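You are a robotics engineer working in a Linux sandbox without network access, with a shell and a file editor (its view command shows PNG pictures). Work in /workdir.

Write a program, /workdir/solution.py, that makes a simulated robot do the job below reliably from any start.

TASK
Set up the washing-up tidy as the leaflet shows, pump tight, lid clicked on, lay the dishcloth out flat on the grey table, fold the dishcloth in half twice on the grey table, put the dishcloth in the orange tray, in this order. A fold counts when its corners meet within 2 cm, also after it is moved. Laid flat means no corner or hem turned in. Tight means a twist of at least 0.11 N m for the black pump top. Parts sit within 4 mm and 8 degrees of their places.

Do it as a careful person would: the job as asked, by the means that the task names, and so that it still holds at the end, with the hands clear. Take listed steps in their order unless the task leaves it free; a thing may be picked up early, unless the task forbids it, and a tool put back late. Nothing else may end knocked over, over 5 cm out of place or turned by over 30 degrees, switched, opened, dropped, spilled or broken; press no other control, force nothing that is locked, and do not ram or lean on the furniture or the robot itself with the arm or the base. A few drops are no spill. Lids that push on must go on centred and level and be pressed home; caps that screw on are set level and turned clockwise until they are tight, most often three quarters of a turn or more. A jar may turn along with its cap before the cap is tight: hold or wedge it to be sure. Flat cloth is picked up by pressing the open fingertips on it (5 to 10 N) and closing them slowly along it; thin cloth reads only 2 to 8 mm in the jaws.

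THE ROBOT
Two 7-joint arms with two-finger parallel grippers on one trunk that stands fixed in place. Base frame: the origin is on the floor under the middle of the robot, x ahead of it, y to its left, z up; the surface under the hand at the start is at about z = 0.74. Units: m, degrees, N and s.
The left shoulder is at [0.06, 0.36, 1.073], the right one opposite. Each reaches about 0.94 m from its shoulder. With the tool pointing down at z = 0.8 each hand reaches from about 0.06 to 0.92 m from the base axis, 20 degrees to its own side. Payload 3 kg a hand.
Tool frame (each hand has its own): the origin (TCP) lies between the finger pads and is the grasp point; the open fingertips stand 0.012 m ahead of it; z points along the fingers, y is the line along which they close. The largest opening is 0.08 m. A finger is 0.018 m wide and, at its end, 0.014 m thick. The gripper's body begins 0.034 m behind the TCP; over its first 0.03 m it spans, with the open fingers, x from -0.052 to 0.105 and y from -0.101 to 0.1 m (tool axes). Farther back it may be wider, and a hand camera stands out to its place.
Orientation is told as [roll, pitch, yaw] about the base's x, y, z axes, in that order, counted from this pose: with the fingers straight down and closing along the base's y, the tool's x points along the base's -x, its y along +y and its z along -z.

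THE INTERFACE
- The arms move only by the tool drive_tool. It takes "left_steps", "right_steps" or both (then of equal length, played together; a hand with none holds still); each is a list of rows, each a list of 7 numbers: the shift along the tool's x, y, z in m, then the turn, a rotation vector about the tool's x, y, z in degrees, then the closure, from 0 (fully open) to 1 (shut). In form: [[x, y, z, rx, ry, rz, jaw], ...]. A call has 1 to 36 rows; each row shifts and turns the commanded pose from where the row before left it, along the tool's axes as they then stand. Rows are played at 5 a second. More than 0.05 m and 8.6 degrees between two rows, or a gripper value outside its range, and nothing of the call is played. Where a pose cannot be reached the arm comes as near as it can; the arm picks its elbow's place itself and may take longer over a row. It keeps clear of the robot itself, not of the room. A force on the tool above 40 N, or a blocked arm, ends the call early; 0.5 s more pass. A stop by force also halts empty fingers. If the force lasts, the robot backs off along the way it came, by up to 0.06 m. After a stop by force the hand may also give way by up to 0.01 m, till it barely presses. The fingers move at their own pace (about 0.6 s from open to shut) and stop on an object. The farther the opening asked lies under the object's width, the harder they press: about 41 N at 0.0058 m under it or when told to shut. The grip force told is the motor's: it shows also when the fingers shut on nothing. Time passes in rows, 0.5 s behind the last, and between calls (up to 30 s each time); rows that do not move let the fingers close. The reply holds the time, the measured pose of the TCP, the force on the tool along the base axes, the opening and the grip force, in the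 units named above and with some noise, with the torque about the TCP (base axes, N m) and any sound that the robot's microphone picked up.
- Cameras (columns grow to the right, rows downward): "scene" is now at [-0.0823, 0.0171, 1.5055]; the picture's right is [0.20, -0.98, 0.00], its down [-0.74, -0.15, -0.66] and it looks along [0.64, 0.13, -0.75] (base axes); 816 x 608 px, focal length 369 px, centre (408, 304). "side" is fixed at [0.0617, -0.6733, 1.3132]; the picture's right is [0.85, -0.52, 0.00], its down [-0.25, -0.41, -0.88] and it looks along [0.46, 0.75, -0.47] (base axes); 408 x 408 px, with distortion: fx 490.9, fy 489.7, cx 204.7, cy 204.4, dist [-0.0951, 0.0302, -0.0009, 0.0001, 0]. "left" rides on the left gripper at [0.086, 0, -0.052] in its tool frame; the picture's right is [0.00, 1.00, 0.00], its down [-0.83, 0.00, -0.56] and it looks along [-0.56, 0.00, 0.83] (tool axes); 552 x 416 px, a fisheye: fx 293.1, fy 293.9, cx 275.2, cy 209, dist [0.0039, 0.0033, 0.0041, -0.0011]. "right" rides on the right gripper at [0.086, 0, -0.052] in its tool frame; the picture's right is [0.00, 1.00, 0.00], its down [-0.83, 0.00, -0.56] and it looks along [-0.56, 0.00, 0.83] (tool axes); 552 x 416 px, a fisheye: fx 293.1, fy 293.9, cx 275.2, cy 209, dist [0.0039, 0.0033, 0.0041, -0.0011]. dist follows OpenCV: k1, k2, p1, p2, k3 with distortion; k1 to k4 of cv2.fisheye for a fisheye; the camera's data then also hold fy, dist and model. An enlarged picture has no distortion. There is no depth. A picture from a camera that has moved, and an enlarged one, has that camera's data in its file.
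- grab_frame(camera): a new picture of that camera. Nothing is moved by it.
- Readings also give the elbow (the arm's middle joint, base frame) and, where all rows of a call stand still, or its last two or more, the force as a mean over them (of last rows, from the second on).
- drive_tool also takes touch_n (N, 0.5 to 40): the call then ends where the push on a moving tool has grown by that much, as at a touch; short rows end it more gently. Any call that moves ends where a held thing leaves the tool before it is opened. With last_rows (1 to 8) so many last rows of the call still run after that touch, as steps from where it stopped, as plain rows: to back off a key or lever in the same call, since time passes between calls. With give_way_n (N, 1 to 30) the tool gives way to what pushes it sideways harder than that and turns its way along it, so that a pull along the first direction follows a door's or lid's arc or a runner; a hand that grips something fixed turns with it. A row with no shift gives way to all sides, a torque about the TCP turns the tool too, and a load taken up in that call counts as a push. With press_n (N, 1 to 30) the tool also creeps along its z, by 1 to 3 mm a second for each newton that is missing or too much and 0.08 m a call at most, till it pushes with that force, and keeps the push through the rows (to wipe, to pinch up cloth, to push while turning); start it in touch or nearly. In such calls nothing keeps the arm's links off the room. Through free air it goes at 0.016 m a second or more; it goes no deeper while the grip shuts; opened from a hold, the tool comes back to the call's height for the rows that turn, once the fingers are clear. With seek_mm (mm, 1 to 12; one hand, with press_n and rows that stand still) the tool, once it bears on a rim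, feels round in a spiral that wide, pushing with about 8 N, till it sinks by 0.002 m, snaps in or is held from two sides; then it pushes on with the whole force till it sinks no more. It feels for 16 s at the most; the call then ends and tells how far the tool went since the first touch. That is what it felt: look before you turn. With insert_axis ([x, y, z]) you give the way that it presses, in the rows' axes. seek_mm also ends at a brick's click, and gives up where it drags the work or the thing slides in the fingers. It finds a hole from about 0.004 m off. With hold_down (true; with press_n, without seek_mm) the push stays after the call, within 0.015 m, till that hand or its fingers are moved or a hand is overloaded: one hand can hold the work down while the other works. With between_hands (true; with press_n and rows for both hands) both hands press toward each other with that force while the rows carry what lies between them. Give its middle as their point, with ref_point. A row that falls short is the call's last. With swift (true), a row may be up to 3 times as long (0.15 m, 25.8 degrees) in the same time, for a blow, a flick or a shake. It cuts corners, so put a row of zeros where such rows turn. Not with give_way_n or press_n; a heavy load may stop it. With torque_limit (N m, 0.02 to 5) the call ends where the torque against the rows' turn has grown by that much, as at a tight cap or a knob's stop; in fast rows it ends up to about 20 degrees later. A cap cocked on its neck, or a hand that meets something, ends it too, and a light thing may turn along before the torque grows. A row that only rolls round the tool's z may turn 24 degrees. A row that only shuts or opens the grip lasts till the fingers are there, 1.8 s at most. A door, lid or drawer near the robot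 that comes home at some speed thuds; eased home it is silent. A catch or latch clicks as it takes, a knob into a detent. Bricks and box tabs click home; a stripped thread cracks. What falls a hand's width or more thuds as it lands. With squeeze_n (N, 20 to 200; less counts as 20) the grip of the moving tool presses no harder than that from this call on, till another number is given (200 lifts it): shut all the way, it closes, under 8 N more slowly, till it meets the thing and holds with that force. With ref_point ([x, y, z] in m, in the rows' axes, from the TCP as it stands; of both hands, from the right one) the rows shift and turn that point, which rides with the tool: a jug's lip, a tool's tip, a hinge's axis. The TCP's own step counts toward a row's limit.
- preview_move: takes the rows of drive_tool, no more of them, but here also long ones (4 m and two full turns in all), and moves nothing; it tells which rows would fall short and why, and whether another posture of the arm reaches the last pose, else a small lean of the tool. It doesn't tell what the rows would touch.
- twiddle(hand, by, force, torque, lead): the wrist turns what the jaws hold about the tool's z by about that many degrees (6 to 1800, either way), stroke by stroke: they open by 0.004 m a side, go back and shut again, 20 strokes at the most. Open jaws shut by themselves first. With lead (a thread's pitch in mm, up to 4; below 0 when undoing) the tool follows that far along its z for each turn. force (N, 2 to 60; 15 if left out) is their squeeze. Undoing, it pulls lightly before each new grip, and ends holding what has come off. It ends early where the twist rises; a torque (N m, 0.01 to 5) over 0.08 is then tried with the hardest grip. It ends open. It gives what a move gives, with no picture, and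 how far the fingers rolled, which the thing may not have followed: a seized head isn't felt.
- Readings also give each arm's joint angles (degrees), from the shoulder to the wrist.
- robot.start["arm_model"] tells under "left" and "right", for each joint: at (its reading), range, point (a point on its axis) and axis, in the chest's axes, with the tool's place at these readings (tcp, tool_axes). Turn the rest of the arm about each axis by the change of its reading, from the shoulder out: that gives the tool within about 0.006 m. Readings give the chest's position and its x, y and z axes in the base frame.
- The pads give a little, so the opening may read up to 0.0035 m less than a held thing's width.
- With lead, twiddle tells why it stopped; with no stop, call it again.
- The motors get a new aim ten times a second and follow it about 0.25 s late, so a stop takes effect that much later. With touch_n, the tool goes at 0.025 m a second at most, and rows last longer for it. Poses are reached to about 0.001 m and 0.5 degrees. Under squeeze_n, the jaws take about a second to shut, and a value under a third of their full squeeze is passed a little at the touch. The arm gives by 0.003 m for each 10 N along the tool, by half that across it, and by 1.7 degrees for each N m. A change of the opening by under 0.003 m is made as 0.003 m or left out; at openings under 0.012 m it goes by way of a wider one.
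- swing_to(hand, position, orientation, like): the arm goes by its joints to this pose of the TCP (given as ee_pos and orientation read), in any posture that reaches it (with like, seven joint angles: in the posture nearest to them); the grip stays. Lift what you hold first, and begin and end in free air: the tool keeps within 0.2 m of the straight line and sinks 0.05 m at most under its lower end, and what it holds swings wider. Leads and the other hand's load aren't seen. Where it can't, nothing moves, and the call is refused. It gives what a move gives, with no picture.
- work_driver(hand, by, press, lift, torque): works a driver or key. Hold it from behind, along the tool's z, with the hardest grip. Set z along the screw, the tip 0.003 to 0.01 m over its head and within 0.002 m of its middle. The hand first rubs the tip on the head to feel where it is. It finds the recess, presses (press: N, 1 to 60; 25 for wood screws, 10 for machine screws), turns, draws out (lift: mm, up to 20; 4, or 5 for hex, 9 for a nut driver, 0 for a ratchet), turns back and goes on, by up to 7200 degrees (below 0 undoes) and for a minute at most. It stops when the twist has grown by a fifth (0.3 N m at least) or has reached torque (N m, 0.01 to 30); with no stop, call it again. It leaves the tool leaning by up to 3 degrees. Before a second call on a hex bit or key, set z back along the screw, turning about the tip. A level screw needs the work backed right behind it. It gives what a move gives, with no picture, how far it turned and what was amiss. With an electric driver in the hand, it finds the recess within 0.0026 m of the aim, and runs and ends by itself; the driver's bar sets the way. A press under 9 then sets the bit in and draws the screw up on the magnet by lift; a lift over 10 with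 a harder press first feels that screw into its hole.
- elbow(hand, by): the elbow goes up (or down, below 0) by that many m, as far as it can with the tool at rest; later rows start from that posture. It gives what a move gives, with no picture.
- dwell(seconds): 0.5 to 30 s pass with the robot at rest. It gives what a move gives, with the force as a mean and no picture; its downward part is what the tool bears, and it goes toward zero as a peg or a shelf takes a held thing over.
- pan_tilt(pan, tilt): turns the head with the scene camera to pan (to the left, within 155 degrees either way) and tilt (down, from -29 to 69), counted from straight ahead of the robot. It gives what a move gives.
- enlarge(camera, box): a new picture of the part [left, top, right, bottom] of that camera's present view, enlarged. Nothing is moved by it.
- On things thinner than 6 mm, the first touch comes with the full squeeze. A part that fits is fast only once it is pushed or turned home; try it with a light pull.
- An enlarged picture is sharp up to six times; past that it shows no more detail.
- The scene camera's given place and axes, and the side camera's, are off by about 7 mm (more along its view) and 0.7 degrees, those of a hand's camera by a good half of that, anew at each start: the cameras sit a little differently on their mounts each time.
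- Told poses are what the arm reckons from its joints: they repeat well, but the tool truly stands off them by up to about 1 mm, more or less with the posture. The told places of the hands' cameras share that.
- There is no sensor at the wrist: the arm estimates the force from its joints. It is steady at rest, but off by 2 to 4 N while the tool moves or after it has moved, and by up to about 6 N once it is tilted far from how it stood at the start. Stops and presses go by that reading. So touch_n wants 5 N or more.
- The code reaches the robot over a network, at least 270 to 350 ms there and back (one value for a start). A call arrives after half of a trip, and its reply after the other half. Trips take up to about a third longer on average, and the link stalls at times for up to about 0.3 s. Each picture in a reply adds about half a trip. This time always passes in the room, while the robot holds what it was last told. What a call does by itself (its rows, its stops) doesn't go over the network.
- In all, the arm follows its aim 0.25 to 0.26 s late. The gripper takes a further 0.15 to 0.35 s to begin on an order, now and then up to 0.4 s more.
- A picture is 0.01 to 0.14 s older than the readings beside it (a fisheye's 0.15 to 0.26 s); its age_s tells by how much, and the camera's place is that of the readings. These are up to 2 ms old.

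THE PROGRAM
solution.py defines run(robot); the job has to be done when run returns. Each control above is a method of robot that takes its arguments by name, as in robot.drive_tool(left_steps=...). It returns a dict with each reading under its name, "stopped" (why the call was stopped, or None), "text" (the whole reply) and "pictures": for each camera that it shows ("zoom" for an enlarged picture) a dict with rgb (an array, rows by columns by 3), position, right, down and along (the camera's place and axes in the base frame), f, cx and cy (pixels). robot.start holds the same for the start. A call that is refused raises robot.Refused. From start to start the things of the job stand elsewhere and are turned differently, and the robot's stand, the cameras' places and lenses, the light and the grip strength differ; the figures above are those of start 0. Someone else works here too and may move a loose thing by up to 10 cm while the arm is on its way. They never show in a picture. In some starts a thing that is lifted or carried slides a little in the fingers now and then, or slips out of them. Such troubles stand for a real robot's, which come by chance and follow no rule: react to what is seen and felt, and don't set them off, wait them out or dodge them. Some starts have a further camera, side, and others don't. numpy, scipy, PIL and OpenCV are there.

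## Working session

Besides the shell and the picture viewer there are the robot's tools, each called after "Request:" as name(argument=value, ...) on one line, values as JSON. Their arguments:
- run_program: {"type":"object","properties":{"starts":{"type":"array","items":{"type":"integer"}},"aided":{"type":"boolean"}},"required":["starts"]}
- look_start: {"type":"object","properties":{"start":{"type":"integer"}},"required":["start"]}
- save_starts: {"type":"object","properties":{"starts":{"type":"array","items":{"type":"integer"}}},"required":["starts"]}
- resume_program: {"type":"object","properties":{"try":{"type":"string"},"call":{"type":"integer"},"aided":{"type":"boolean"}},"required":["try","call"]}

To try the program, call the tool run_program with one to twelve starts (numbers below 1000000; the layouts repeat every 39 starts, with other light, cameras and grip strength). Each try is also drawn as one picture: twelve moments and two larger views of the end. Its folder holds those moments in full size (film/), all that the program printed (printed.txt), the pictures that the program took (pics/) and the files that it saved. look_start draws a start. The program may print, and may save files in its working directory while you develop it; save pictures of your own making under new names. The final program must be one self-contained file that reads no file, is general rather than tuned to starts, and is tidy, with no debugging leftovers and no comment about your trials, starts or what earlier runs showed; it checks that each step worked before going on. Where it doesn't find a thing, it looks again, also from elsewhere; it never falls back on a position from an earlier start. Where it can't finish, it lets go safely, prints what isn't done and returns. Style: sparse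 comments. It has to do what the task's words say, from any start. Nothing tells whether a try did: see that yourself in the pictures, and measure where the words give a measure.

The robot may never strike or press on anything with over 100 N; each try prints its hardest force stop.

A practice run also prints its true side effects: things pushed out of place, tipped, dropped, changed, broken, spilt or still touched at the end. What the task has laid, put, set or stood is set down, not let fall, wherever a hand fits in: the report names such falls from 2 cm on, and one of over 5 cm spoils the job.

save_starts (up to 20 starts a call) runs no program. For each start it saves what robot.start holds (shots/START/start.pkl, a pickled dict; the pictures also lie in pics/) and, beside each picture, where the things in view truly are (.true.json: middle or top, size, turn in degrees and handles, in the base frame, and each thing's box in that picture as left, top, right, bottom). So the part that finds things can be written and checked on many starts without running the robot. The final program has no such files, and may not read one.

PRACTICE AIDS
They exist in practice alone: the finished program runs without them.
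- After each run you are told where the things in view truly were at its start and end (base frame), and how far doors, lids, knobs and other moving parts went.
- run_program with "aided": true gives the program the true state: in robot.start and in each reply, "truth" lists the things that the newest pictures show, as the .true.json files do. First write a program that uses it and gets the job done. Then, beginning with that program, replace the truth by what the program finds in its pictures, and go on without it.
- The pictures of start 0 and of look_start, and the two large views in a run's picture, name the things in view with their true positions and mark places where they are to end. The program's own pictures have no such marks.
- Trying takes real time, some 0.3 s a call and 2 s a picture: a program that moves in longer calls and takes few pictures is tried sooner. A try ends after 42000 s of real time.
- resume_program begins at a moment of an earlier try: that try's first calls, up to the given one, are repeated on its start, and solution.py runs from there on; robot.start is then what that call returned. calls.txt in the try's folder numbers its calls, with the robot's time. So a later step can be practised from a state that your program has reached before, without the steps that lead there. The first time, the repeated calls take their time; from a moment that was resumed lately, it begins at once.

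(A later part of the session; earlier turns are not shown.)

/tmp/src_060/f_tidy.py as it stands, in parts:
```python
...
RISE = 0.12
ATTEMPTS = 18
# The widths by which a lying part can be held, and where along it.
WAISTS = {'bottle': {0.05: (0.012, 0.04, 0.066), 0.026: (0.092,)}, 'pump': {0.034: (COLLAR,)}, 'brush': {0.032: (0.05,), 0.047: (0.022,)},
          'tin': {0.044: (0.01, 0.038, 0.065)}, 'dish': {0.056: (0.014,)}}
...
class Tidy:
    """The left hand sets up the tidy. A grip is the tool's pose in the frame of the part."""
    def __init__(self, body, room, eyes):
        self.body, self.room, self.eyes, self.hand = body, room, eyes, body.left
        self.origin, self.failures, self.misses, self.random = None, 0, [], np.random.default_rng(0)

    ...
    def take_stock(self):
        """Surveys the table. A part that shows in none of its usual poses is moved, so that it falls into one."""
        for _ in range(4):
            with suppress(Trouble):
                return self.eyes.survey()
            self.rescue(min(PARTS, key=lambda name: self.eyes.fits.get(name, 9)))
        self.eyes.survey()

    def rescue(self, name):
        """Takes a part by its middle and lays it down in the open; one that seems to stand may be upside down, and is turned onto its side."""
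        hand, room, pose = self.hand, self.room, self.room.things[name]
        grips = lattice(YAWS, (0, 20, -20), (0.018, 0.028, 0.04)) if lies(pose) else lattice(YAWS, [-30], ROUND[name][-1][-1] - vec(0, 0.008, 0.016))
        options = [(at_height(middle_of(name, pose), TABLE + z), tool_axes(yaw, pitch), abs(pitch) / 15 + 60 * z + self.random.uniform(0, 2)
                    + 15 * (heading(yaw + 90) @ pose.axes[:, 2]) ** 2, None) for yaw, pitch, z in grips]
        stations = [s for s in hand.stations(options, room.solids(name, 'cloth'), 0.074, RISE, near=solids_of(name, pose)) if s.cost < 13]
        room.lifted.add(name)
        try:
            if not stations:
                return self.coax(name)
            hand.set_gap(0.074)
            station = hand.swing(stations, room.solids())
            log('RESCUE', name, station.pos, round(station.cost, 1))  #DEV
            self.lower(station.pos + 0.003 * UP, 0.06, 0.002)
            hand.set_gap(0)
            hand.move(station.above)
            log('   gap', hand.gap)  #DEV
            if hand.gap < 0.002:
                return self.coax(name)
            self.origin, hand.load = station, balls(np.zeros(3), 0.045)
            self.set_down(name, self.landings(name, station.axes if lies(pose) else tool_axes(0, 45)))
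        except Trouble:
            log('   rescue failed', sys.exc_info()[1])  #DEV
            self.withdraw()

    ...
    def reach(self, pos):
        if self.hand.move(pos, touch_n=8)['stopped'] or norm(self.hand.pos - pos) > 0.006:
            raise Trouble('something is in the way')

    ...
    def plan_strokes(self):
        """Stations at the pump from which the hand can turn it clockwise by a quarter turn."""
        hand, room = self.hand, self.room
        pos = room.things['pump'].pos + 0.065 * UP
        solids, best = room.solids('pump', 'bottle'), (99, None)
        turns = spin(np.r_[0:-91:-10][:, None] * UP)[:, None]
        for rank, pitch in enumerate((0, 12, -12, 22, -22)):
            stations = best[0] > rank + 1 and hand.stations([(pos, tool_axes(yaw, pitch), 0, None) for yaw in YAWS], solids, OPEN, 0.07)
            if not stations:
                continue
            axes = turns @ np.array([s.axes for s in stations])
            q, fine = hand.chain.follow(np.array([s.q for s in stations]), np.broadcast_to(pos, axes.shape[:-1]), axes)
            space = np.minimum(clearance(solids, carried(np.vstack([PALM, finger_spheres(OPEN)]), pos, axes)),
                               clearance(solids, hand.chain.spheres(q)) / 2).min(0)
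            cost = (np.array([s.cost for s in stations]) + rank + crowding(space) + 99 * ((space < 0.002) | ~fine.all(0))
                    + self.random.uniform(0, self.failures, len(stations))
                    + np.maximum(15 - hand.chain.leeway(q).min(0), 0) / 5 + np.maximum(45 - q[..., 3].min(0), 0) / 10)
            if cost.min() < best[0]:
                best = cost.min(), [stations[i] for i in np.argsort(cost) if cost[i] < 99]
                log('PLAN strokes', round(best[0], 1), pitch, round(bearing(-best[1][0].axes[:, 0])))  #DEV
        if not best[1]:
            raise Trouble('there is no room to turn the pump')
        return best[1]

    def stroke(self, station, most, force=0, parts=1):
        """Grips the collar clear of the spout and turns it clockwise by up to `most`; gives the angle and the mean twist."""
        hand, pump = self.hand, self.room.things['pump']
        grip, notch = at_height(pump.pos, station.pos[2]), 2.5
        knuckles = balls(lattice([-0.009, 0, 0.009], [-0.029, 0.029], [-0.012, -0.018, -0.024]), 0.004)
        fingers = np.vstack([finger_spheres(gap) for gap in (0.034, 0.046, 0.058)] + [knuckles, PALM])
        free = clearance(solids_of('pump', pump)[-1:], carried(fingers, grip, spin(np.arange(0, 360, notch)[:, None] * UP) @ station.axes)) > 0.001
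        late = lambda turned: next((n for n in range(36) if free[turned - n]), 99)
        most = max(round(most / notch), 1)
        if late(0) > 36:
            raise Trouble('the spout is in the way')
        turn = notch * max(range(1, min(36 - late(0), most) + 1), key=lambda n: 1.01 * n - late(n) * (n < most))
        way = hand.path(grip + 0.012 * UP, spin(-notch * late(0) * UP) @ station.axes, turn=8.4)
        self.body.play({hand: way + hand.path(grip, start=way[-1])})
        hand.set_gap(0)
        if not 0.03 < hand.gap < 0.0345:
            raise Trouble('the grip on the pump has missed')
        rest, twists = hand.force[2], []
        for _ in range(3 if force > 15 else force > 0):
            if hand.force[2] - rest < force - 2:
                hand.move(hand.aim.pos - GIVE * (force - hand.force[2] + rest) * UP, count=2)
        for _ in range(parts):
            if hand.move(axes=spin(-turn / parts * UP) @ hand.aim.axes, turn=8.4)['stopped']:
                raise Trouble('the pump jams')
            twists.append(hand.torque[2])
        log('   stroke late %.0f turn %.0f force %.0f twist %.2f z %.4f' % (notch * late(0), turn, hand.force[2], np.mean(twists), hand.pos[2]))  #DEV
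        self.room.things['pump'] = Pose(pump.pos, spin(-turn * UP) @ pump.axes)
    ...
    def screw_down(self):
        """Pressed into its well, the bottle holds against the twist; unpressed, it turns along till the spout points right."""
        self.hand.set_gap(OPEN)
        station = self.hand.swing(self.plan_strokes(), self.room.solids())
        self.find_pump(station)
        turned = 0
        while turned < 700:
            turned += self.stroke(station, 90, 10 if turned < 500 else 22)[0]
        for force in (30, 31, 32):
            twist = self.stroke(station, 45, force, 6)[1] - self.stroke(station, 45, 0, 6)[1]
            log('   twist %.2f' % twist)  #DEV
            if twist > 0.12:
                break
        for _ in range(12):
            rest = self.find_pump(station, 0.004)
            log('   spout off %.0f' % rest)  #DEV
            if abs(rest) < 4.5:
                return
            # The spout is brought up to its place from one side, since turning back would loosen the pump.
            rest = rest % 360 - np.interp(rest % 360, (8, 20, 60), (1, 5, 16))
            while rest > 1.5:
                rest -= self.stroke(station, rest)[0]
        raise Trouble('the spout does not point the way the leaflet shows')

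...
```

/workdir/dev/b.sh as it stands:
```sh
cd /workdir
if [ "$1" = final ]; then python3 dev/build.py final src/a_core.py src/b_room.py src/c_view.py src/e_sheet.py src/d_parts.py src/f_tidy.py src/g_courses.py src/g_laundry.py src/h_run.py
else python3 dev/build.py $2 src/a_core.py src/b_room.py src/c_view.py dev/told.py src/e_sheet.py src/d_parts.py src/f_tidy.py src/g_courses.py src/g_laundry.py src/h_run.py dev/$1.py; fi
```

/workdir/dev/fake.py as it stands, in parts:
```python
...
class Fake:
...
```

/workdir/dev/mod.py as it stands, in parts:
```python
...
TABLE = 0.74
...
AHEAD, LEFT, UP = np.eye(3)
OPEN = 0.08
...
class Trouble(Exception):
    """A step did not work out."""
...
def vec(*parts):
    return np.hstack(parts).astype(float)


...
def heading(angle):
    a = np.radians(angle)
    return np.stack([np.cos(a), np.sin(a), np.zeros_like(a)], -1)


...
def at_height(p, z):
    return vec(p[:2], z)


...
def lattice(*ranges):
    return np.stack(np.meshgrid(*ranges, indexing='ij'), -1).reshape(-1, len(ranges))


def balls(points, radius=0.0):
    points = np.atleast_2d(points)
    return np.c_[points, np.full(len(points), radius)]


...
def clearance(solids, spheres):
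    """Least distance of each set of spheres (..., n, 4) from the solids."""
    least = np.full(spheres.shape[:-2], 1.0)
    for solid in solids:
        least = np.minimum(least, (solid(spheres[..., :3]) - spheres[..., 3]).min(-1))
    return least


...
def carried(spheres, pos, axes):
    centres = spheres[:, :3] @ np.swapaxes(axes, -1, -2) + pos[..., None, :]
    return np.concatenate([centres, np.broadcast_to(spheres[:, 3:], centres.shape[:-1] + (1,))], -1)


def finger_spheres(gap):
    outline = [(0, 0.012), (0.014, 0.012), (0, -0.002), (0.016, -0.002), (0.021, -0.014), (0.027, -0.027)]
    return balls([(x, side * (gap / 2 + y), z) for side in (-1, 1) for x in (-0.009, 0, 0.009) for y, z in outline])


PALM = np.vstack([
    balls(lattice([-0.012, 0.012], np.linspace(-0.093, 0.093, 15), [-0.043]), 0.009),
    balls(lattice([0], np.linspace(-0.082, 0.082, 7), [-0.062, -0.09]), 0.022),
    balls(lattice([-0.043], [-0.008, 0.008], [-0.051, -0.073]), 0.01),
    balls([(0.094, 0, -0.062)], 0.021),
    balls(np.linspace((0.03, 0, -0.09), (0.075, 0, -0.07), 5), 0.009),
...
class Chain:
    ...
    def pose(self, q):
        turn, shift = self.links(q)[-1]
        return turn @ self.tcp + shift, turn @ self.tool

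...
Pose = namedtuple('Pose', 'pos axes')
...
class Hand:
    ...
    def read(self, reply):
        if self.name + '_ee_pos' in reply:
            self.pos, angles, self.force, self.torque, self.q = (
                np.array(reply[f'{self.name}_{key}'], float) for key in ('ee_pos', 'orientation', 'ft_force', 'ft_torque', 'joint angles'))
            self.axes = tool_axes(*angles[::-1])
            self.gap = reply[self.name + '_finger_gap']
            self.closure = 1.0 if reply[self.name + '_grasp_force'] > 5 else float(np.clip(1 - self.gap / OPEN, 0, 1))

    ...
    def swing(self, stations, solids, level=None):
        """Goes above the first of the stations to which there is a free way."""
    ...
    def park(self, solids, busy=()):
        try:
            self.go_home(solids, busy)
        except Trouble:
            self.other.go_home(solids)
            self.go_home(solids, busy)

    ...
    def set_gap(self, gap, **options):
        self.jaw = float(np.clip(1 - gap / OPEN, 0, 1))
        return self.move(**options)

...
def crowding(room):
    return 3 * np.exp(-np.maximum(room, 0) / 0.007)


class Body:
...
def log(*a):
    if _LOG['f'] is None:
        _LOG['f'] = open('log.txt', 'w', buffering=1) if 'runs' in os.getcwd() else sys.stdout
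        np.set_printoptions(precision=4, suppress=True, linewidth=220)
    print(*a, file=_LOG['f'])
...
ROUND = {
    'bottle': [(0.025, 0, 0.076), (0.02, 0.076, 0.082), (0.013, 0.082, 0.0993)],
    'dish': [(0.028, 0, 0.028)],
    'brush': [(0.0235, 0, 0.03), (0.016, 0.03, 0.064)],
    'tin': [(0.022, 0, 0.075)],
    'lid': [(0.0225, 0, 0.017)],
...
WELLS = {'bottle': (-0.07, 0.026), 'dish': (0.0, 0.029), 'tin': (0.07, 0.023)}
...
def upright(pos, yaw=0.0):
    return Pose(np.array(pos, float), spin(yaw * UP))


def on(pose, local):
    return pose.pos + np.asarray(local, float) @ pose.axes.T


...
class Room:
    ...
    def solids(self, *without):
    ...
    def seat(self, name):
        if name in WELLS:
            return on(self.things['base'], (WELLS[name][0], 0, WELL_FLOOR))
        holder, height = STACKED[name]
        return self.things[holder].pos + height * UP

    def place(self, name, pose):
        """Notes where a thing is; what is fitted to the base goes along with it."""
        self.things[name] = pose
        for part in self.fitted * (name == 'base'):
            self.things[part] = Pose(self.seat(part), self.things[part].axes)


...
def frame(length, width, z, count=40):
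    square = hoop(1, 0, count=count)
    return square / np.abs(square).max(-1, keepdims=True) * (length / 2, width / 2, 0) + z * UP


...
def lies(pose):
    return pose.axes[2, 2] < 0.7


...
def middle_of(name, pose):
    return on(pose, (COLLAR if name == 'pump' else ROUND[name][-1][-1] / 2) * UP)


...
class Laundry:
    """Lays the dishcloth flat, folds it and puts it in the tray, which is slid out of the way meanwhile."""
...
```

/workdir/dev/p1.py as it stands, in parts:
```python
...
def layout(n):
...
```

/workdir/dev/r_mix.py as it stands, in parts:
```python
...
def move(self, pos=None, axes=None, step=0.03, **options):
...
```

```bash
cd /workdir; python3 - <<'E'
p='src/f_tidy.py'; s=open(p).read()
old=s[s.index("        grips = lattice(YAWS, (0, 20, -20), (0.018"):s.index("        stations = [s for s in hand.stations(options, room.solids(name, 'cloth'), 0.074")]
new='''        grips, askew = lattice(YAWS, (0, 20, -20, -28, 50), (0.018, 0.028, 0.04)), 5 if name == 'pump' else 15
        if not lies(pose):
            grips = lattice(YAWS, [-30], ROUND[name][-1][-1] - vec(0, 0.008, 0.016))
        options = [(at_height(middle_of(name, pose), TABLE + z), tool_axes(yaw, pitch), abs(pitch) / 15 + 60 * z + self.random.uniform(0, 2)
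                    + askew * (heading(yaw + 90) @ pose.axes[:, 2]) ** 2, None) for yaw, pitch, z in grips]
'''
s=s.replace(old,new)
s=s.replace('''        if not best[1]:
            raise Trouble('there is no room to turn the pump')
        return best[1]
''','''        return best[1]

    def draw_base(self):
        """Draws the base a little way by an empty well, to where there is more room round the pump."""
        hand, room, base = self.hand, self.room, self.room.things['base']
        others, ways, rise = room.solids('base', 'bottle', 'pump')[1:], heading(np.arange(0, 360, 15)), 0.15
        edges = carried(balls(on(base, frame(0.216, 0.08, 0.011))), DRAW * ways, np.eye(3))
        spaces = clearance(others, balls(room.seat('pump') + 0.11 * UP + DRAW * ways)[:, None])
        way = ways[np.argmax(spaces - (clearance(others, edges) < 0.003) - (edges[..., 0].min(-1) < room.front))]
        tips, options = finger_spheres(0), []
        for x, radius in (WELLS['dish'], WELLS['tin']):
            for axes in (tool_axes(yaw, pitch) for yaw in YAWS for pitch in (0, 15, -15)):
                pos = on(base, (x, 0, 0.024))
                stroke = (DRAW + radius - 0.002 - (tips[tips[:, 2] > 0, :3] @ axes.T @ way).max()) * way
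                space = clearance(others, carried(np.vstack([PALM, tips]), pos + stroke + np.linspace(0, rise, 5)[:, None] * UP, axes)).min()
                options += [(pos, axes, crowding(space) + 30 * (1 + axes[2, 2]), stroke)] * int(space > 0.004)
        hand.set_gap(0)
        station = hand.swing(hand.stations(options, room.solids('base'), 0, rise), room.solids())
        log('DRAW', station.pos, station.tag, round(station.cost, 1))  #DEV
        self.reach(station.pos + 0.07 * UP)
        pos = station.pos + self.eyes.confirm('base', base, share=0.5).pos - base.pos
        hand.move(pos + 0.03 * UP)
        self.reach(pos)
        self.drawn = True
        hand.move(pos + station.tag, step=0.003, touch_n=15)
        hand.move(hand.pos - 0.003 * way)
        hand.move(hand.pos + rise * UP)
''')
s=s.replace('''        self.hand.set_gap(OPEN)
        station = self.hand.swing(self.plan_strokes(), self.room.solids())
''','''        stations = self.plan_strokes()
        if not stations and not self.drawn:
            self.draw_base()
            self.take_stock()
            stations = self.plan_strokes()
        if not stations:
            raise Trouble('there is no room to turn the pump')
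        self.hand.set_gap(OPEN)
        station = self.hand.swing(stations, self.room.solids())
''')
s=s.replace("self.origin, self.failures, self.misses, self.random = None, 0, [], np.random.default_rng(0)","self.origin, self.failures, self.misses, self.drawn, self.random = None, 0, [], False, np.random.default_rng(0)")
s=s.replace("ATTEMPTS = 18\n","ATTEMPTS = 18\nDRAW = 0.03\n")
open(p,'w').write(s)
E
sh dev/b.sh r_mix mod; sh dev/b.sh final; cd dev; sed -n 70,140p r_mix.py; cat > w5.py <<'E'
from p1 import *
mod.trace=lambda *a:None
for n in map(int,sys.argv[1:]):
    f=Fake(n); body=Body(f); room=layout(n); h=body.left
    class Ey:
        def confirm(s,name,pose,*a,**k): return pose
    job=Tidy(body,room,Ey()); job.reach=lambda p:h.move(p)
    body.right.park(room.solids()); h.park(room.solids())
    for k in ('bottle','pump'): room.things[k]=upright(room.seat(k)); room.fitted.append(k)
    st=job.plan_strokes(); print(n,'strokes',bool(st))
    if not st:
        job.draw_base(); b=room.things['base']
        room.place('base',Pose(b.pos-0.025*LEFT,b.axes)); print(bool(job.plan_strokes()))
E
python3 w5.py $(seq 0 38) | grep -v "^$" | awk '/PLAN/{p=$0;next}{print $0, "|", p}'
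```

```text
Tidy.work = work
_scoop = Laundry.scoop
def scoop(self, plan, least):
    _scoop(self, plan, least)
    self.body.call('grab_frame', camera='scene'); C = true_cloth()[0]; left = list(plan)[0]
    log('   SCOOPED', np.round(1000 * (C[np.argsort(C[:, 0])] - left.pos)).astype(int).tolist(), 'span %.0f' % (1000 * norm(left.pos - list(plan)[-1].pos)))
Laundry.scoop = scoop
def run(robot):
    n = start_no(); _LOG['keep'] = 'x'
    _LOG['cap'] = 3200; _LOG['cloth first'] = range(1000, 2000)
    if 2000 <= n < 3000:
        _LOG['topple'] = [['bottle', 'tin'], ['brush', 'tin'], ['bottle', 'brush']][n % 3]; Laundry.work = lambda self: None
    if 4000 <= n < 6000:
        _LOG['random'] = r = np.random.default_rng(n); Laundry.work = lambda self: None
        _LOG['drop'] = list(r.choice(list(PARTS), 4, replace=False, p=np.array([3, 2, 2, 3, 5, 0.3]) / 15.3)); log('WILL DROP', _LOG['drop'])
    if 1000 <= n < 2000: Tidy.work = lambda self: None
    try: _run(robot)
    except TimeoutError: log('FAILED cap'); print('cap')
    C, op, top = true_cloth()
    print('corners apart %.0f mm, open %.2f' % (1000 * norm(C[:, None] - C).max(), op))

0 strokes True | PLAN strokes 0.2 0 -70
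1 strokes True | PLAN strokes 0.4 0 70
2 strokes True | PLAN strokes 0.4 0 60
3 strokes True | PLAN strokes 1.6 0 130
4 strokes True | PLAN strokes 0.3 0 40
5 strokes True | PLAN strokes 0.2 0 -70
6 strokes True | PLAN strokes 0.2 0 30
7 strokes True | PLAN strokes 0.3 0 60
8 strokes True | PLAN strokes 0.2 0 30
9 strokes True | PLAN strokes 0.3 0 0
10 strokes True | PLAN strokes 0.6 0 120
11 strokes True | PLAN strokes 0.9 0 120
12 strokes True | PLAN strokes 2.8 12 -100
13 strokes True | PLAN strokes 0.4 0 60
14 strokes True | PLAN strokes 0.4 0 -30
15 strokes True | PLAN strokes 0.3 0 30
16 strokes True | PLAN strokes 0.3 0 0
17 strokes True | PLAN strokes 0.4 0 40
18 strokes True | PLAN strokes 0.3 0 -20
19 strokes True | PLAN strokes 0.3 0 -30
20 strokes True | PLAN strokes 0.6 0 60
21 strokes True | PLAN strokes 0.3 0 40
22 strokes True | PLAN strokes 5.3 22 -50
23 strokes True | PLAN strokes 1.1 0 130
24 strokes True | PLAN strokes 0.5 0 120
25 strokes True | PLAN strokes 0.2 0 -50
26 strokes True | PLAN strokes 0.2 0 -60
27 strokes True | PLAN strokes 0.4 0 60
28 strokes True | PLAN strokes 0.3 0 -40
29 strokes True | PLAN strokes 2.6 0 130
30 strokes True | PLAN strokes 0.5 0 -60
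31 strokes True | PLAN strokes 0.2 0 80
32 strokes True | PLAN strokes 0.4 0 40
33 strokes False | PLAN strokes 0.4 0 40
DRAW [0.7169 0.3493 0.764 ] [-0.    -0.037  0.   ] 0.8 | PLAN strokes 0.4 0 40
True | PLAN strokes 5.2 -12 130
34 strokes True | PLAN strokes 0.2 0 50
35 strokes True | PLAN strokes 0.4 0 50
36 strokes True | PLAN strokes 0.4 0 70
37 strokes True | PLAN strokes 1.0 0 130
38 strokes True | PLAN strokes 5.4 -12 130
```

```bash
cd /workdir; python3 - <<'E'
p='dev/r_mix.py'; s=open(p).read()
s=s.replace("    if 1000 <= n < 2000: Tidy.work = lambda self: None\n","    if 1000 <= n < 2000: Tidy.work = lambda self: None\n    if 6000 <= n < 7000: Laundry.work = lambda self: None\n")
open(p,'w').write(s)
E
sh dev/b.sh r_mix
```

```text
(no output)
```

Request:
run_program(starts=[421,423,6037,6000,6031,6004], aided=true)

```text
start 421: the program ran to its end; ended at 1053 s after 461 calls; force stops 0; side effects: none; picture: runs/063_start421/film.png
truly, at the start (base frame, m): tidy base middle [0.71, 0.435, 0.751], turned -93.0 degrees; brown soap bottle middle [0.814, 0.458, 0.789], turned 61.0 degrees; brush dish middle [0.509, 0.351, 0.754], turned 28.0 degrees; steel tin middle [0.606, 0.359, 0.777], turned 165.0 degrees; round pot brush middle [0.515, 0.526, 0.772], turned 150.0 degrees; black pump top middle [0.658, 0.625, 0.754], turned 52.0 degrees; wooden tin lid middle [0.468, 0.609, 0.748], turned -18.0 degrees; dishcloth middle [0.689, 0.142, 0.755], its own corners [[0.643, 0.145, 0.741], [0.668, 0.044, 0.747], [0.702, 0.046, 0.741], [0.685, 0.199, 0.742]], 32% lying open; grey table top [0.748, 0.19, 0.74], turned -90.0 degrees; tray top [0.536, -0.13, 0.744], turned -95.0 degrees; pump block middle [0.538, 0.445, 0.768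], turned -61.0 degrees; orange tray middle [0.536, -0.13, 0.751], turned -95.0 degrees
truly, at the end (base frame, m): tidy base middle [0.71, 0.434, 0.751], turned -92.0 degrees; brown soap bottle middle [0.713, 0.504, 0.795], turned 35.0 degrees; brush dish middle [0.709, 0.434, 0.76], turned -121.0 degrees; steel tin middle [0.707, 0.365, 0.783], turned 162.0 degrees; round pot brush middle [0.71, 0.434, 0.782], turned 139.0 degrees; black pump top middle [0.705, 0.504, 0.827], turned -88.0 degrees; wooden tin lid middle [0.707, 0.365, 0.823], turned -42.0 degrees; dishcloth middle [0.529, -0.126, 0.748], its own corners [[0.455, -0.053, 0.754], [0.462, -0.049, 0.745], [0.462, -0.05, 0.752], [0.46, -0.049, 0.755]], 26% lying open; grey table top [0.748, 0.19, 0.74], turned -90.0 degrees; tray top [0.536, -0.132, 0.744], turned -96.0 degrees; pump block middle [0.538, 0.445, 0.768], turned -61.0 degrees
The tidy is set up and the folded dishcloth is in the tray.
corners apart 12 mm, open 0.26

start 423: the program ran to its end; ended at 1136 s after 490 calls; force stops 0; side effects: none; picture: runs/063_start423/film.png
truly, at the start (base frame, m): tidy base middle [0.723, 0.419, 0.751], turned -95.0 degrees; brown soap bottle middle [0.611, 0.491, 0.789], turned 82.0 degrees; brush dish middle [0.465, 0.24, 0.754], turned 172.0 degrees; steel tin middle [0.557, 0.195, 0.777], turned 101.0 degrees; round pot brush middle [0.643, 0.206, 0.772], turned 47.0 degrees; black pump top middle [0.505, 0.524, 0.754], turned 59.0 degrees; wooden tin lid middle [0.435, 0.312, 0.748], turned -91.0 degrees; dishcloth middle [0.626, 0.044, 0.756], its own corners [[0.6, 0.061, 0.741], [0.568, 0.001, 0.762], [0.607, -0.04, 0.741], [0.725, 0.146, 0.741]], 30%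 lying open; grey table top [0.748, 0.09, 0.74], turned -90.0 degrees; tray top [0.722, -0.196, 0.744], turned -108.0 degrees; orange tray middle [0.722, -0.196, 0.751], turned -108.0 degrees; pump block middle [0.62, 0.388, 0.768], turned -90.0 degrees
truly, at the end (base frame, m): tidy base middle [0.721, 0.39, 0.751], turned -94.0 degrees; brown soap bottle middle [0.725, 0.459, 0.795], turned -24.0 degrees; brush dish middle [0.72, 0.39, 0.76], turned 61.0 degrees; steel tin middle [0.715, 0.321, 0.783], turned 152.0 degrees; round pot brush middle [0.72, 0.391, 0.782], turned 78.0 degrees; black pump top middle [0.716, 0.46, 0.827], turned -95.0 degrees; wooden tin lid middle [0.715, 0.321, 0.823], turned -41.0 degrees; dishcloth middle [0.719, -0.191, 0.748], its own corners [[0.664, -0.105, 0.752], [0.661, -0.105, 0.745], [0.662, -0.104, 0.75], [0.665, -0.102, 0.751]], 26% lying open; grey table top [0.748, 0.09, 0.74], turned -90.0 degrees; tray top [0.722, -0.198, 0.744], turned -108.0 degrees; pump block middle [0.62, 0.388, 0.768], turned -90.0 degrees
The tidy is set up and the folded dishcloth is in the tray.
corners apart 8 mm, open 0.26

start 6037: the program ran to its end; ended at 684 s after 356 calls; force stops 0; side effects: none; picture: runs/063_start6037/film.png
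truly, at the start (base frame, m): tidy base middle [0.71, 0.435, 0.751], turned -93.0 degrees; brown soap bottle middle [0.814, 0.458, 0.789], turned 61.0 degrees; brush dish middle [0.509, 0.351, 0.754], turned 28.0 degrees; steel tin middle [0.606, 0.359, 0.777], turned 165.0 degrees; round pot brush middle [0.515, 0.526, 0.772], turned 150.0 degrees; black pump top middle [0.658, 0.625, 0.754], turned 52.0 degrees; wooden tin lid middle [0.468, 0.609, 0.748], turned -18.0 degrees; dishcloth middle [0.689, 0.142, 0.755], its own corners [[0.643, 0.145, 0.741], [0.668, 0.044, 0.747], [0.702, 0.046, 0.741], [0.685, 0.199, 0.742]], 32% lying open; grey table top [0.748, 0.19, 0.74], turned -90.0 degrees; tray top [0.536, -0.13, 0.744], turned -95.0 degrees; pump block middle [0.538, 0.445, 0.768], turned -61.0 degrees; orange tray middle [0.536, -0.13, 0.751], turned -95.0 degrees
truly, at the end (base frame, m): tidy base middle [0.71, 0.43, 0.751], turned -93.0 degrees; brown soap bottle middle [0.713, 0.499, 0.795], turned 22.0 degrees; brush dish middle [0.71, 0.431, 0.76], turned 38.0 degrees; steel tin middle [0.706, 0.361, 0.783], turned -167.0 degrees; round pot brush middle [0.709, 0.432, 0.782], turned 140.0 degrees; black pump top middle [0.705, 0.499, 0.827], turned -87.0 degrees; wooden tin lid middle [0.706, 0.361, 0.823], turned -42.0 degrees; dishcloth middle [0.689, 0.142, 0.755], its own corners [[0.643, 0.145, 0.741], [0.668, 0.044, 0.747], [0.702, 0.046, 0.741], [0.685, 0.199, 0.742]], 32% lying open; grey table top [0.748, 0.19, 0.74], turned -90.0 degrees; tray top [0.536, -0.13, 0.744], turned -95.0 degrees; pump block middle [0.538, 0.445, 0.768], turned -61.0 degrees
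The tidy is set up and the folded dishcloth is in the tray.
corners apart 156 mm, open 0.32

start 6000: the program ran to its end; ended at 594 s after 294 calls; force stops 0; side effects: none; picture: runs/063_start6000/film.png
truly, at the start (base frame, m): tidy base middle [0.723, 0.419, 0.751], turned -95.0 degrees; brown soap bottle middle [0.611, 0.491, 0.789], turned 82.0 degrees; brush dish middle [0.465, 0.24, 0.754], turned 172.0 degrees; steel tin middle [0.557, 0.195, 0.777], turned 101.0 degrees; round pot brush middle [0.643, 0.206, 0.772], turned 47.0 degrees; black pump top middle [0.505, 0.524, 0.754], turned 59.0 degrees; wooden tin lid middle [0.435, 0.312, 0.748], turned -91.0 degrees; dishcloth middle [0.626, 0.044, 0.756], its own corners [[0.6, 0.061, 0.741], [0.568, 0.001, 0.762], [0.607, -0.04, 0.741], [0.725, 0.146, 0.741]], 30% lying open; grey table top [0.748, 0.09, 0.74], turned -90.0 degrees; tray top [0.722, -0.196, 0.744], turned -108.0 degrees; orange tray middle [0.722, -0.196, 0.751], turned -108.0 degrees; pump block middle [0.62, 0.388, 0.768], turned -90.0 degrees
truly, at the end (base frame, m): tidy base middle [0.721, 0.391, 0.751], turned -93.0 degrees; brown soap bottle middle [0.725, 0.46, 0.795], turned -48.0 degrees; brush dish middle [0.721, 0.39, 0.76], turned 62.0 degrees; steel tin middle [0.717, 0.32, 0.783], turned 140.0 degrees; round pot brush middle [0.722, 0.39, 0.782], turned 47.0 degrees; black pump top middle [0.717, 0.46, 0.827], turned -94.0 degrees; wooden tin lid middle [0.717, 0.32, 0.823], turned -41.0 degrees; dishcloth middle [0.626, 0.044, 0.756], its own corners [[0.6, 0.061, 0.741], [0.568, 0.001, 0.762], [0.607, -0.04, 0.741], [0.725, 0.146, 0.741]], 30% lying open; grey table top [0.748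, 0.09, 0.74], turned -90.0 degrees; tray top [0.722, -0.196, 0.744], turned -108.0 degrees; pump block middle [0.62, 0.388, 0.768], turned -90.0 degrees
The tidy is set up and the folded dishcloth is in the tray.
corners apart 220 mm, open 0.30

start 6031: the program ran to its end; ended at 555 s after 274 calls; force stops 0; side effects: none; picture: runs/063_start6031/film.png
truly, at the start (base frame, m): tidy base middle [0.649, 0.354, 0.751], turned 99.0 degrees; brown soap bottle middle [0.426, 0.234, 0.789], turned 158.0 degrees; brush dish middle [0.521, 0.228, 0.754], turned 99.0 degrees; steel tin middle [0.449, 0.123, 0.777], turned 79.0 degrees; round pot brush middle [0.356, 0.429, 0.772], turned -117.0 degrees; black pump top middle [0.42, 0.499, 0.754], turned -136.0 degrees; wooden tin lid middle [0.374, 0.33, 0.748], turned -74.0 degrees; dishcloth middle [0.562, 0.003, 0.758], its own corners [[0.534, 0.005, 0.741], [0.507, -0.072, 0.747], [0.56, -0.085, 0.763], [0.661, 0.118, 0.741]], 30% lying open; grey table top [0.648, 0.09, 0.74], turned -90.0 degrees; tray top [0.486, -0.204, 0.744], turned -71.0 degrees; pump block middle [0.512, 0.372, 0.768], turned -82.0 degrees; orange tray middle [0.486, -0.204, 0.751], turned -71.0 degrees; tidy leaflet middle [0.878, 0.215, 0.873], turned -89.0 degrees
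truly, at the end (base frame, m): tidy base middle [0.649, 0.354, 0.751], turned 98.0 degrees; brown soap bottle middle [0.659, 0.285, 0.795], turned 50.0 degrees; brush dish middle [0.648, 0.355, 0.76], turned 99.0 degrees; steel tin middle [0.637, 0.424, 0.783], turned 110.0 degrees; round pot brush middle [0.647, 0.355, 0.782], turned -78.0 degrees; black pump top middle [0.667, 0.287, 0.827], turned 103.0 degrees; wooden tin lid middle [0.637, 0.424, 0.823], turned -13.0 degrees; dishcloth middle [0.562, 0.003, 0.758], its own corners [[0.534, 0.005, 0.741], [0.507, -0.072, 0.747], [0.56, -0.085, 0.763], [0.661, 0.118, 0.741]], 30% lying open; grey table top [0.648, 0.09, 0.74], turned -90.0 degrees; tray top [0.486, -0.204, 0.744], turned -71.0 degrees; pump block middle [0.512, 0.372, 0.768], turned -82.0 degrees; drip stand insert middle [0.774, -0.635, 0.937], turned -90.0 degrees; drip stand middle [0.779, -0.635, 0.926], turned -90.0 degrees
The tidy is set up and the folded dishcloth is in the tray.
corners apart 245 mm, open 0.30

start 6004: the program ran to its end; ended at 1217 s after 419 calls; force stops 0; side effects: none; picture: runs/063_start6004/film.png
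truly, at the start (base frame, m): tidy base middle [0.605, 0.371, 0.751], turned -87.0 degrees; brown soap bottle middle [0.725, 0.374, 0.789], turned 158.0 degrees; brush dish middle [0.429, 0.419, 0.754], turned -164.0 degrees; steel tin middle [0.59, 0.195, 0.777], turned 52.0 degrees; round pot brush middle [0.372, 0.255, 0.772], turned -81.0 degrees; black pump top middle [0.506, 0.515, 0.754], turned -83.0 degrees; wooden tin lid middle [0.488, 0.29, 0.748], turned 66.0 degrees; dishcloth middle [0.541, 0.021, 0.757], its own corners [[0.512, 0.043, 0.741], [0.477, -0.019, 0.749], [0.538, -0.08, 0.745], [0.652, 0.116, 0.741]], 31% lying open; grey table top [0.648, 0.09, 0.74], turned -90.0 degrees; tray top [0.602, -0.159, 0.744], turned -98.0 degrees; pump block middle [0.512, 0.369, 0.768], turned -65.0 degrees; orange tray middle [0.602, -0.159, 0.751], turned -98.0 degrees; tidy leaflet middle [0.874, 0.274, 0.873], turned -90.0 degrees
truly, at the end (base frame, m): tidy base middle [0.605, 0.371, 0.751], turned -87.0 degrees; brown soap bottle middle [0.6, 0.442, 0.795], turned 157.0 degrees; brush dish middle [0.429, 0.419, 0.754], turned -164.0 degrees; steel tin middle [0.59, 0.195, 0.777], turned 52.0 degrees; round pot brush middle [0.372, 0.255, 0.772], turned -81.0 degrees; black pump top middle [0.506, 0.515, 0.754], turned -83.0 degrees; wooden tin lid middle [0.488, 0.29, 0.748], turned 66.0 degrees; dishcloth middle [0.541, 0.021, 0.757], its own corners [[0.512, 0.043, 0.741], [0.477, -0.019, 0.749], [0.538, -0.08, 0.745], [0.652, 0.116, 0.741]], 31% lying open; grey table top [0.648, 0.09, 0.74], turned -90.0 degrees; tray top [0.602, -0.159, 0.744], turned -98.0 degrees; pump block middle [0.512, 0.369, 0.768], turned -65.0 degrees; drip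 stand insert middle [0.774, -0.635, 0.937], turned -90.0 degrees; drip stand middle [0.779, -0.635, 0.926], turned -90.0 degrees
Not done: setting up the tidy; laying out, folding and stowing the dishcloth (the pump cannot be reached).
corners apart 227 mm, open 0.31
```

```bash
cd /workdir; grep -n "COAX\|RESCUE\|TROUBLE\|rescue\|edges\|short by\|gap\|PLAN\|pump" runs/063_start6004/log.txt | cut -c1-170 | head -70; echo; for s in 421 6037 423 6031; do echo == $s; grep "COAX\|RESCUE\|TROUBLE\|rescue\|edges\|DRAW\|PLAN relay\|PLAN strokes" runs/063_start$s/log.txt | cut -c1-150; done
```

```text
4:edges 0.2910 0.5370
19:   SEEN pump fit 1.09 at [0.5523 0.5071 0.776 ] yaw 174 err [  3.2 -12. ] true yaw -83 tilt 90 foot 0.728
29:   SEEN pump fit 1.86 at [0.5474 0.5299 0.757 ] yaw -172 err [-2.1  1. ] true yaw -83 tilt 90 foot 0.728
30:edges 0.2890 0.5485
37:PLAN bottle 2.4 0.0 0.069 room 0.0037 0.0406
38:PLAN bottle 1.7 0.0 0.074 room 0.0087 0.0406
47:   gap 0.0478
56:   short by 0.0005
63:   rescue failed there is no free way for the left arm
67:TROUBLE the pump cannot be reached
84:   guesses [('pump', np.float32(1.74)), ('pump', np.float32(1.45)), ('pump', np.float32(1.58)), ('pump', np.float32(1.24)), ('pump head', np.float32(0.08)), ('pump hea
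85:   SEEN pump fit 1.84 at [0.5475 0.5297 0.757 ] yaw -172 err [-2.   0.9] true yaw -83 tilt 90 foot 0.728
87:   rescue failed there is no free way for the left arm
91:TROUBLE the pump cannot be reached
108:   guesses [('pump', np.float32(1.75)), ('pump', np.float32(1.46)), ('pump', np.float32(1.57)), ('pump', np.float32(1.27)), ('pump head', np.float32(0.08)), ('pump he
109:   SEEN pump fit 1.84 at [0.5476 0.5296 0.757 ] yaw -172 err [-1.9  0.9] true yaw -83 tilt 90 foot 0.728
110:   HUNCH pump [0.4803 0.5186 0.74  ] along -152 score 0.77
112:   rescue failed there is no free way for the left arm
129:   guesses [('pump', np.float32(1.75)), ('pump', np.float32(1.45)), ('pump', np.float32(1.57)), ('pump', np.float32(1.24)), ('pump head', np.float32(0.08)), ('pump he
130:   SEEN pump fit 1.84 at [0.5477 0.5296 0.757 ] yaw -172 err [-1.9  0.9] true yaw -83 tilt 90 foot 0.728
132:   rescue failed there is no free way for the left arm
136:TROUBLE the pump cannot be reached
153:   guesses [('pump', np.float32(1.74)), ('pump', np.float32(1.46)), ('pump', np.float32(1.57)), ('pump', np.float32(1.26)), ('pump head', np.float32(0.07)), ('pump he
154:   SEEN pump fit 1.83 at [0.5476 0.5297 0.757 ] yaw -172 err [-2.   0.9] true yaw -83 tilt 90 foot 0.728
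156:   rescue failed there is no free way for the left arm
173:   guesses [('pump', np.float32(1.73)), ('pump', np.float32(1.42)), ('pump', np.float32(1.55)), ('pump', np.float32(1.2)), ('pump head', np.float32(0.07)), ('pump hea
174:   SEEN pump fit 1.82 at [0.5474 0.5298 0.757 ] yaw -172 err [-2.1  1. ] true yaw -83 tilt 90 foot 0.728
176:   rescue failed there is no free way for the left arm
180:TROUBLE the pump cannot be reached
197:   guesses [('pump', np.float32(1.73)), ('pump', np.float32(1.45)), ('pump', np.float32(1.56)), ('pump', np.float32(1.25)), ('pump head', np.float32(0.08)), ('pump he
198:   SEEN pump fit 1.82 at [0.5475 0.5296 0.757 ] yaw -172 err [-2.1  0.9] true yaw -83 tilt 90 foot 0.728
199:   HUNCH pump [0.4801 0.5184 0.74  ] along -150 score 0.77
201:   rescue failed there is no free way for the left arm
218:   guesses [('pump', np.float32(1.73)), ('pump', np.float32(1.42)), ('pump', np.float32(1.54)), ('pump', np.float32(1.21)), ('pump head', np.float32(0.07)), ('pump he
219:   SEEN pump fit 1.82 at [0.5476 0.5298 0.757 ] yaw -172 err [-1.9  1.1] true yaw -83 tilt 90 foot 0.728
221:   rescue failed there is no free way for the left arm
225:TROUBLE the pump cannot be reached
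242:   guesses [('pump', np.float32(1.75)), ('pump', np.float32(1.44)), ('pump', np.float32(1.57)), ('pump', np.float32(1.22)), ('pump head', np.float32(0.08)), ('pump he
243:   SEEN pump fit 1.84 at [0.5475 0.5298 0.757 ] yaw -172 err [-2.   1.1] true yaw -83 tilt 90 foot 0.728
245:   rescue failed there is no free way for the left arm
262:   guesses [('pump', np.float32(1.73)), ('pump', np.float32(1.42)), ('pump', np.float32(1.55)), ('pump', np.float32(1.22)), ('pump head', np.float32(0.08)), ('pump he
263:   SEEN pump fit 1.82 at [0.5476 0.5297 0.757 ] yaw -172 err [-2.  1.] true yaw -83 tilt 90 foot 0.728
265:   rescue failed there is no free way for the left arm
269:TROUBLE the pump cannot be reached
286:   guesses [('pump', np.float32(1.76)), ('pump', np.float32(1.48)), ('pump', np.float32(1.56)), ('pump', np.float32(1.26)), ('pump head', np.float32(0.07)), ('pump he
287:   SEEN pump fit 1.85 at [0.5478 0.5298 0.757 ] yaw -172 err [-1.7  1.1] true yaw -83 tilt 90 foot 0.728
288:   HUNCH pump [0.4802 0.5189 0.74  ] along -151 score 0.78
290:   rescue failed there is no free way for the left arm
307:   guesses [('pump', np.float32(1.77)), ('pump', np.float32(1.48)), ('pump', np.float32(1.58)), ('pump', np.float32(1.27)), ('pump head', np.float32(0.07)), ('pump he
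308:   SEEN pump fit 1.86 at [0.5476 0.5296 0.757 ] yaw -172 err [-2.   0.8] true yaw -83 tilt 90 foot 0.728
310:   rescue failed there is no free way for the left arm
314:TROUBLE the pump cannot be reached
331:   guesses [('pump', np.float32(1.72)), ('pump', np.float32(1.43)), ('pump', np.float32(1.54)), ('pump', np.float32(1.23)), ('pump head', np.float32(0.07)), ('pump he
332:   SEEN pump fit 1.81 at [0.5476 0.5296 0.757 ] yaw -172 err [-1.9  0.8] true yaw -83 tilt 90 foot 0.728
334:   rescue failed there is no free way for the left arm
351:   guesses [('pump', np.float32(1.76)), ('pump', np.float32(1.45)), ('pump', np.float32(1.57)), ('pump', np.float32(1.24)), ('pump head', np.float32(0.07)), ('pump he
352:   SEEN pump fit 1.85 at [0.5477 0.5297 0.757 ] yaw -172 err [-1.8  0.9] true yaw -83 tilt 90 foot 0.728
354:   rescue failed there is no free way for the left arm
358:TROUBLE the pump cannot be reached
375:   guesses [('pump', np.float32(1.74)), ('pump', np.float32(1.45)), ('pump', np.float32(1.58)), ('pump', np.float32(1.25)), ('pump head', np.float32(0.08)), ('pump he
376:   SEEN pump fit 1.83 at [0.5476 0.5297 0.757 ] yaw -172 err [-2.   0.9] true yaw -83 tilt 90 foot 0.728
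377:   HUNCH pump [0.4801 0.5186 0.74  ] along -149 score 0.77
379:   rescue failed there is no free way for the left arm
396:   guesses [('pump', np.float32(1.73)), ('pump', np.float32(1.43)), ('pump', np.float32(1.55)), ('pump', np.float32(1.22)), ('pump head', np.float32(0.07)), ('pump he
397:   SEEN pump fit 1.82 at [0.5474 0.5297 0.757 ] yaw -172 err [-2.1  1. ] true yaw -83 tilt 90 foot 0.728
399:   rescue failed there is no free way for the left arm
403:TROUBLE the pump cannot be reached
420:   guesses [('pump', np.float32(1.75)), ('pump', np.float32(1.46)), ('pump', np.float32(1.58)), ('pump', np.float32(1.25)), ('pump head', np.float32(0.08)), ('pump he
421:   SEEN pump fit 1.85 at [0.5476 0.5297 0.757 ] yaw -172 err [-1.9  1. ] true yaw -83 tilt 90 foot 0.728
423:   rescue failed there is no free way for the left arm

== 421
edges 0.3935 0.6570
edges 0.3900 0.6485
TROUBLE the bottle is not where it was
RESCUE pump [0.6628 0.6114 0.758 ] 8.8
TROUBLE the pump cannot be reached
PLAN strokes 0.5 0 -40
TROUBLE the grip has missed
== 6037
edges 0.3925 0.6415
edges 0.3900 0.6485
RESCUE pump [0.6624 0.6094 0.758 ] 9.1
TROUBLE the pump cannot be reached
PLAN strokes 0.5 0 -40
TROUBLE the grip on the pump has missed
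PLAN strokes 0.3 0 -100
TROUBLE the grip on the pump has missed
PLAN strokes 0.3 0 -60
== 423
edges 0.3845 0.5530
edges 0.3900 0.5490
TROUBLE the bottle is not where it was
PLAN relay 0.04
DRAW [0.7177 0.3484 0.764 ] [-0.     -0.0378  0.    ] 0.8
PLAN strokes 4.7 -12 130
== 6031
edges 0.2840 0.5460
edges 0.2885 0.5480
RESCUE pump [0.4148 0.5121 0.78  ] 9.7
TROUBLE the pump cannot be reached
PLAN relay 0.034
PLAN strokes 0.2 0 -110
```

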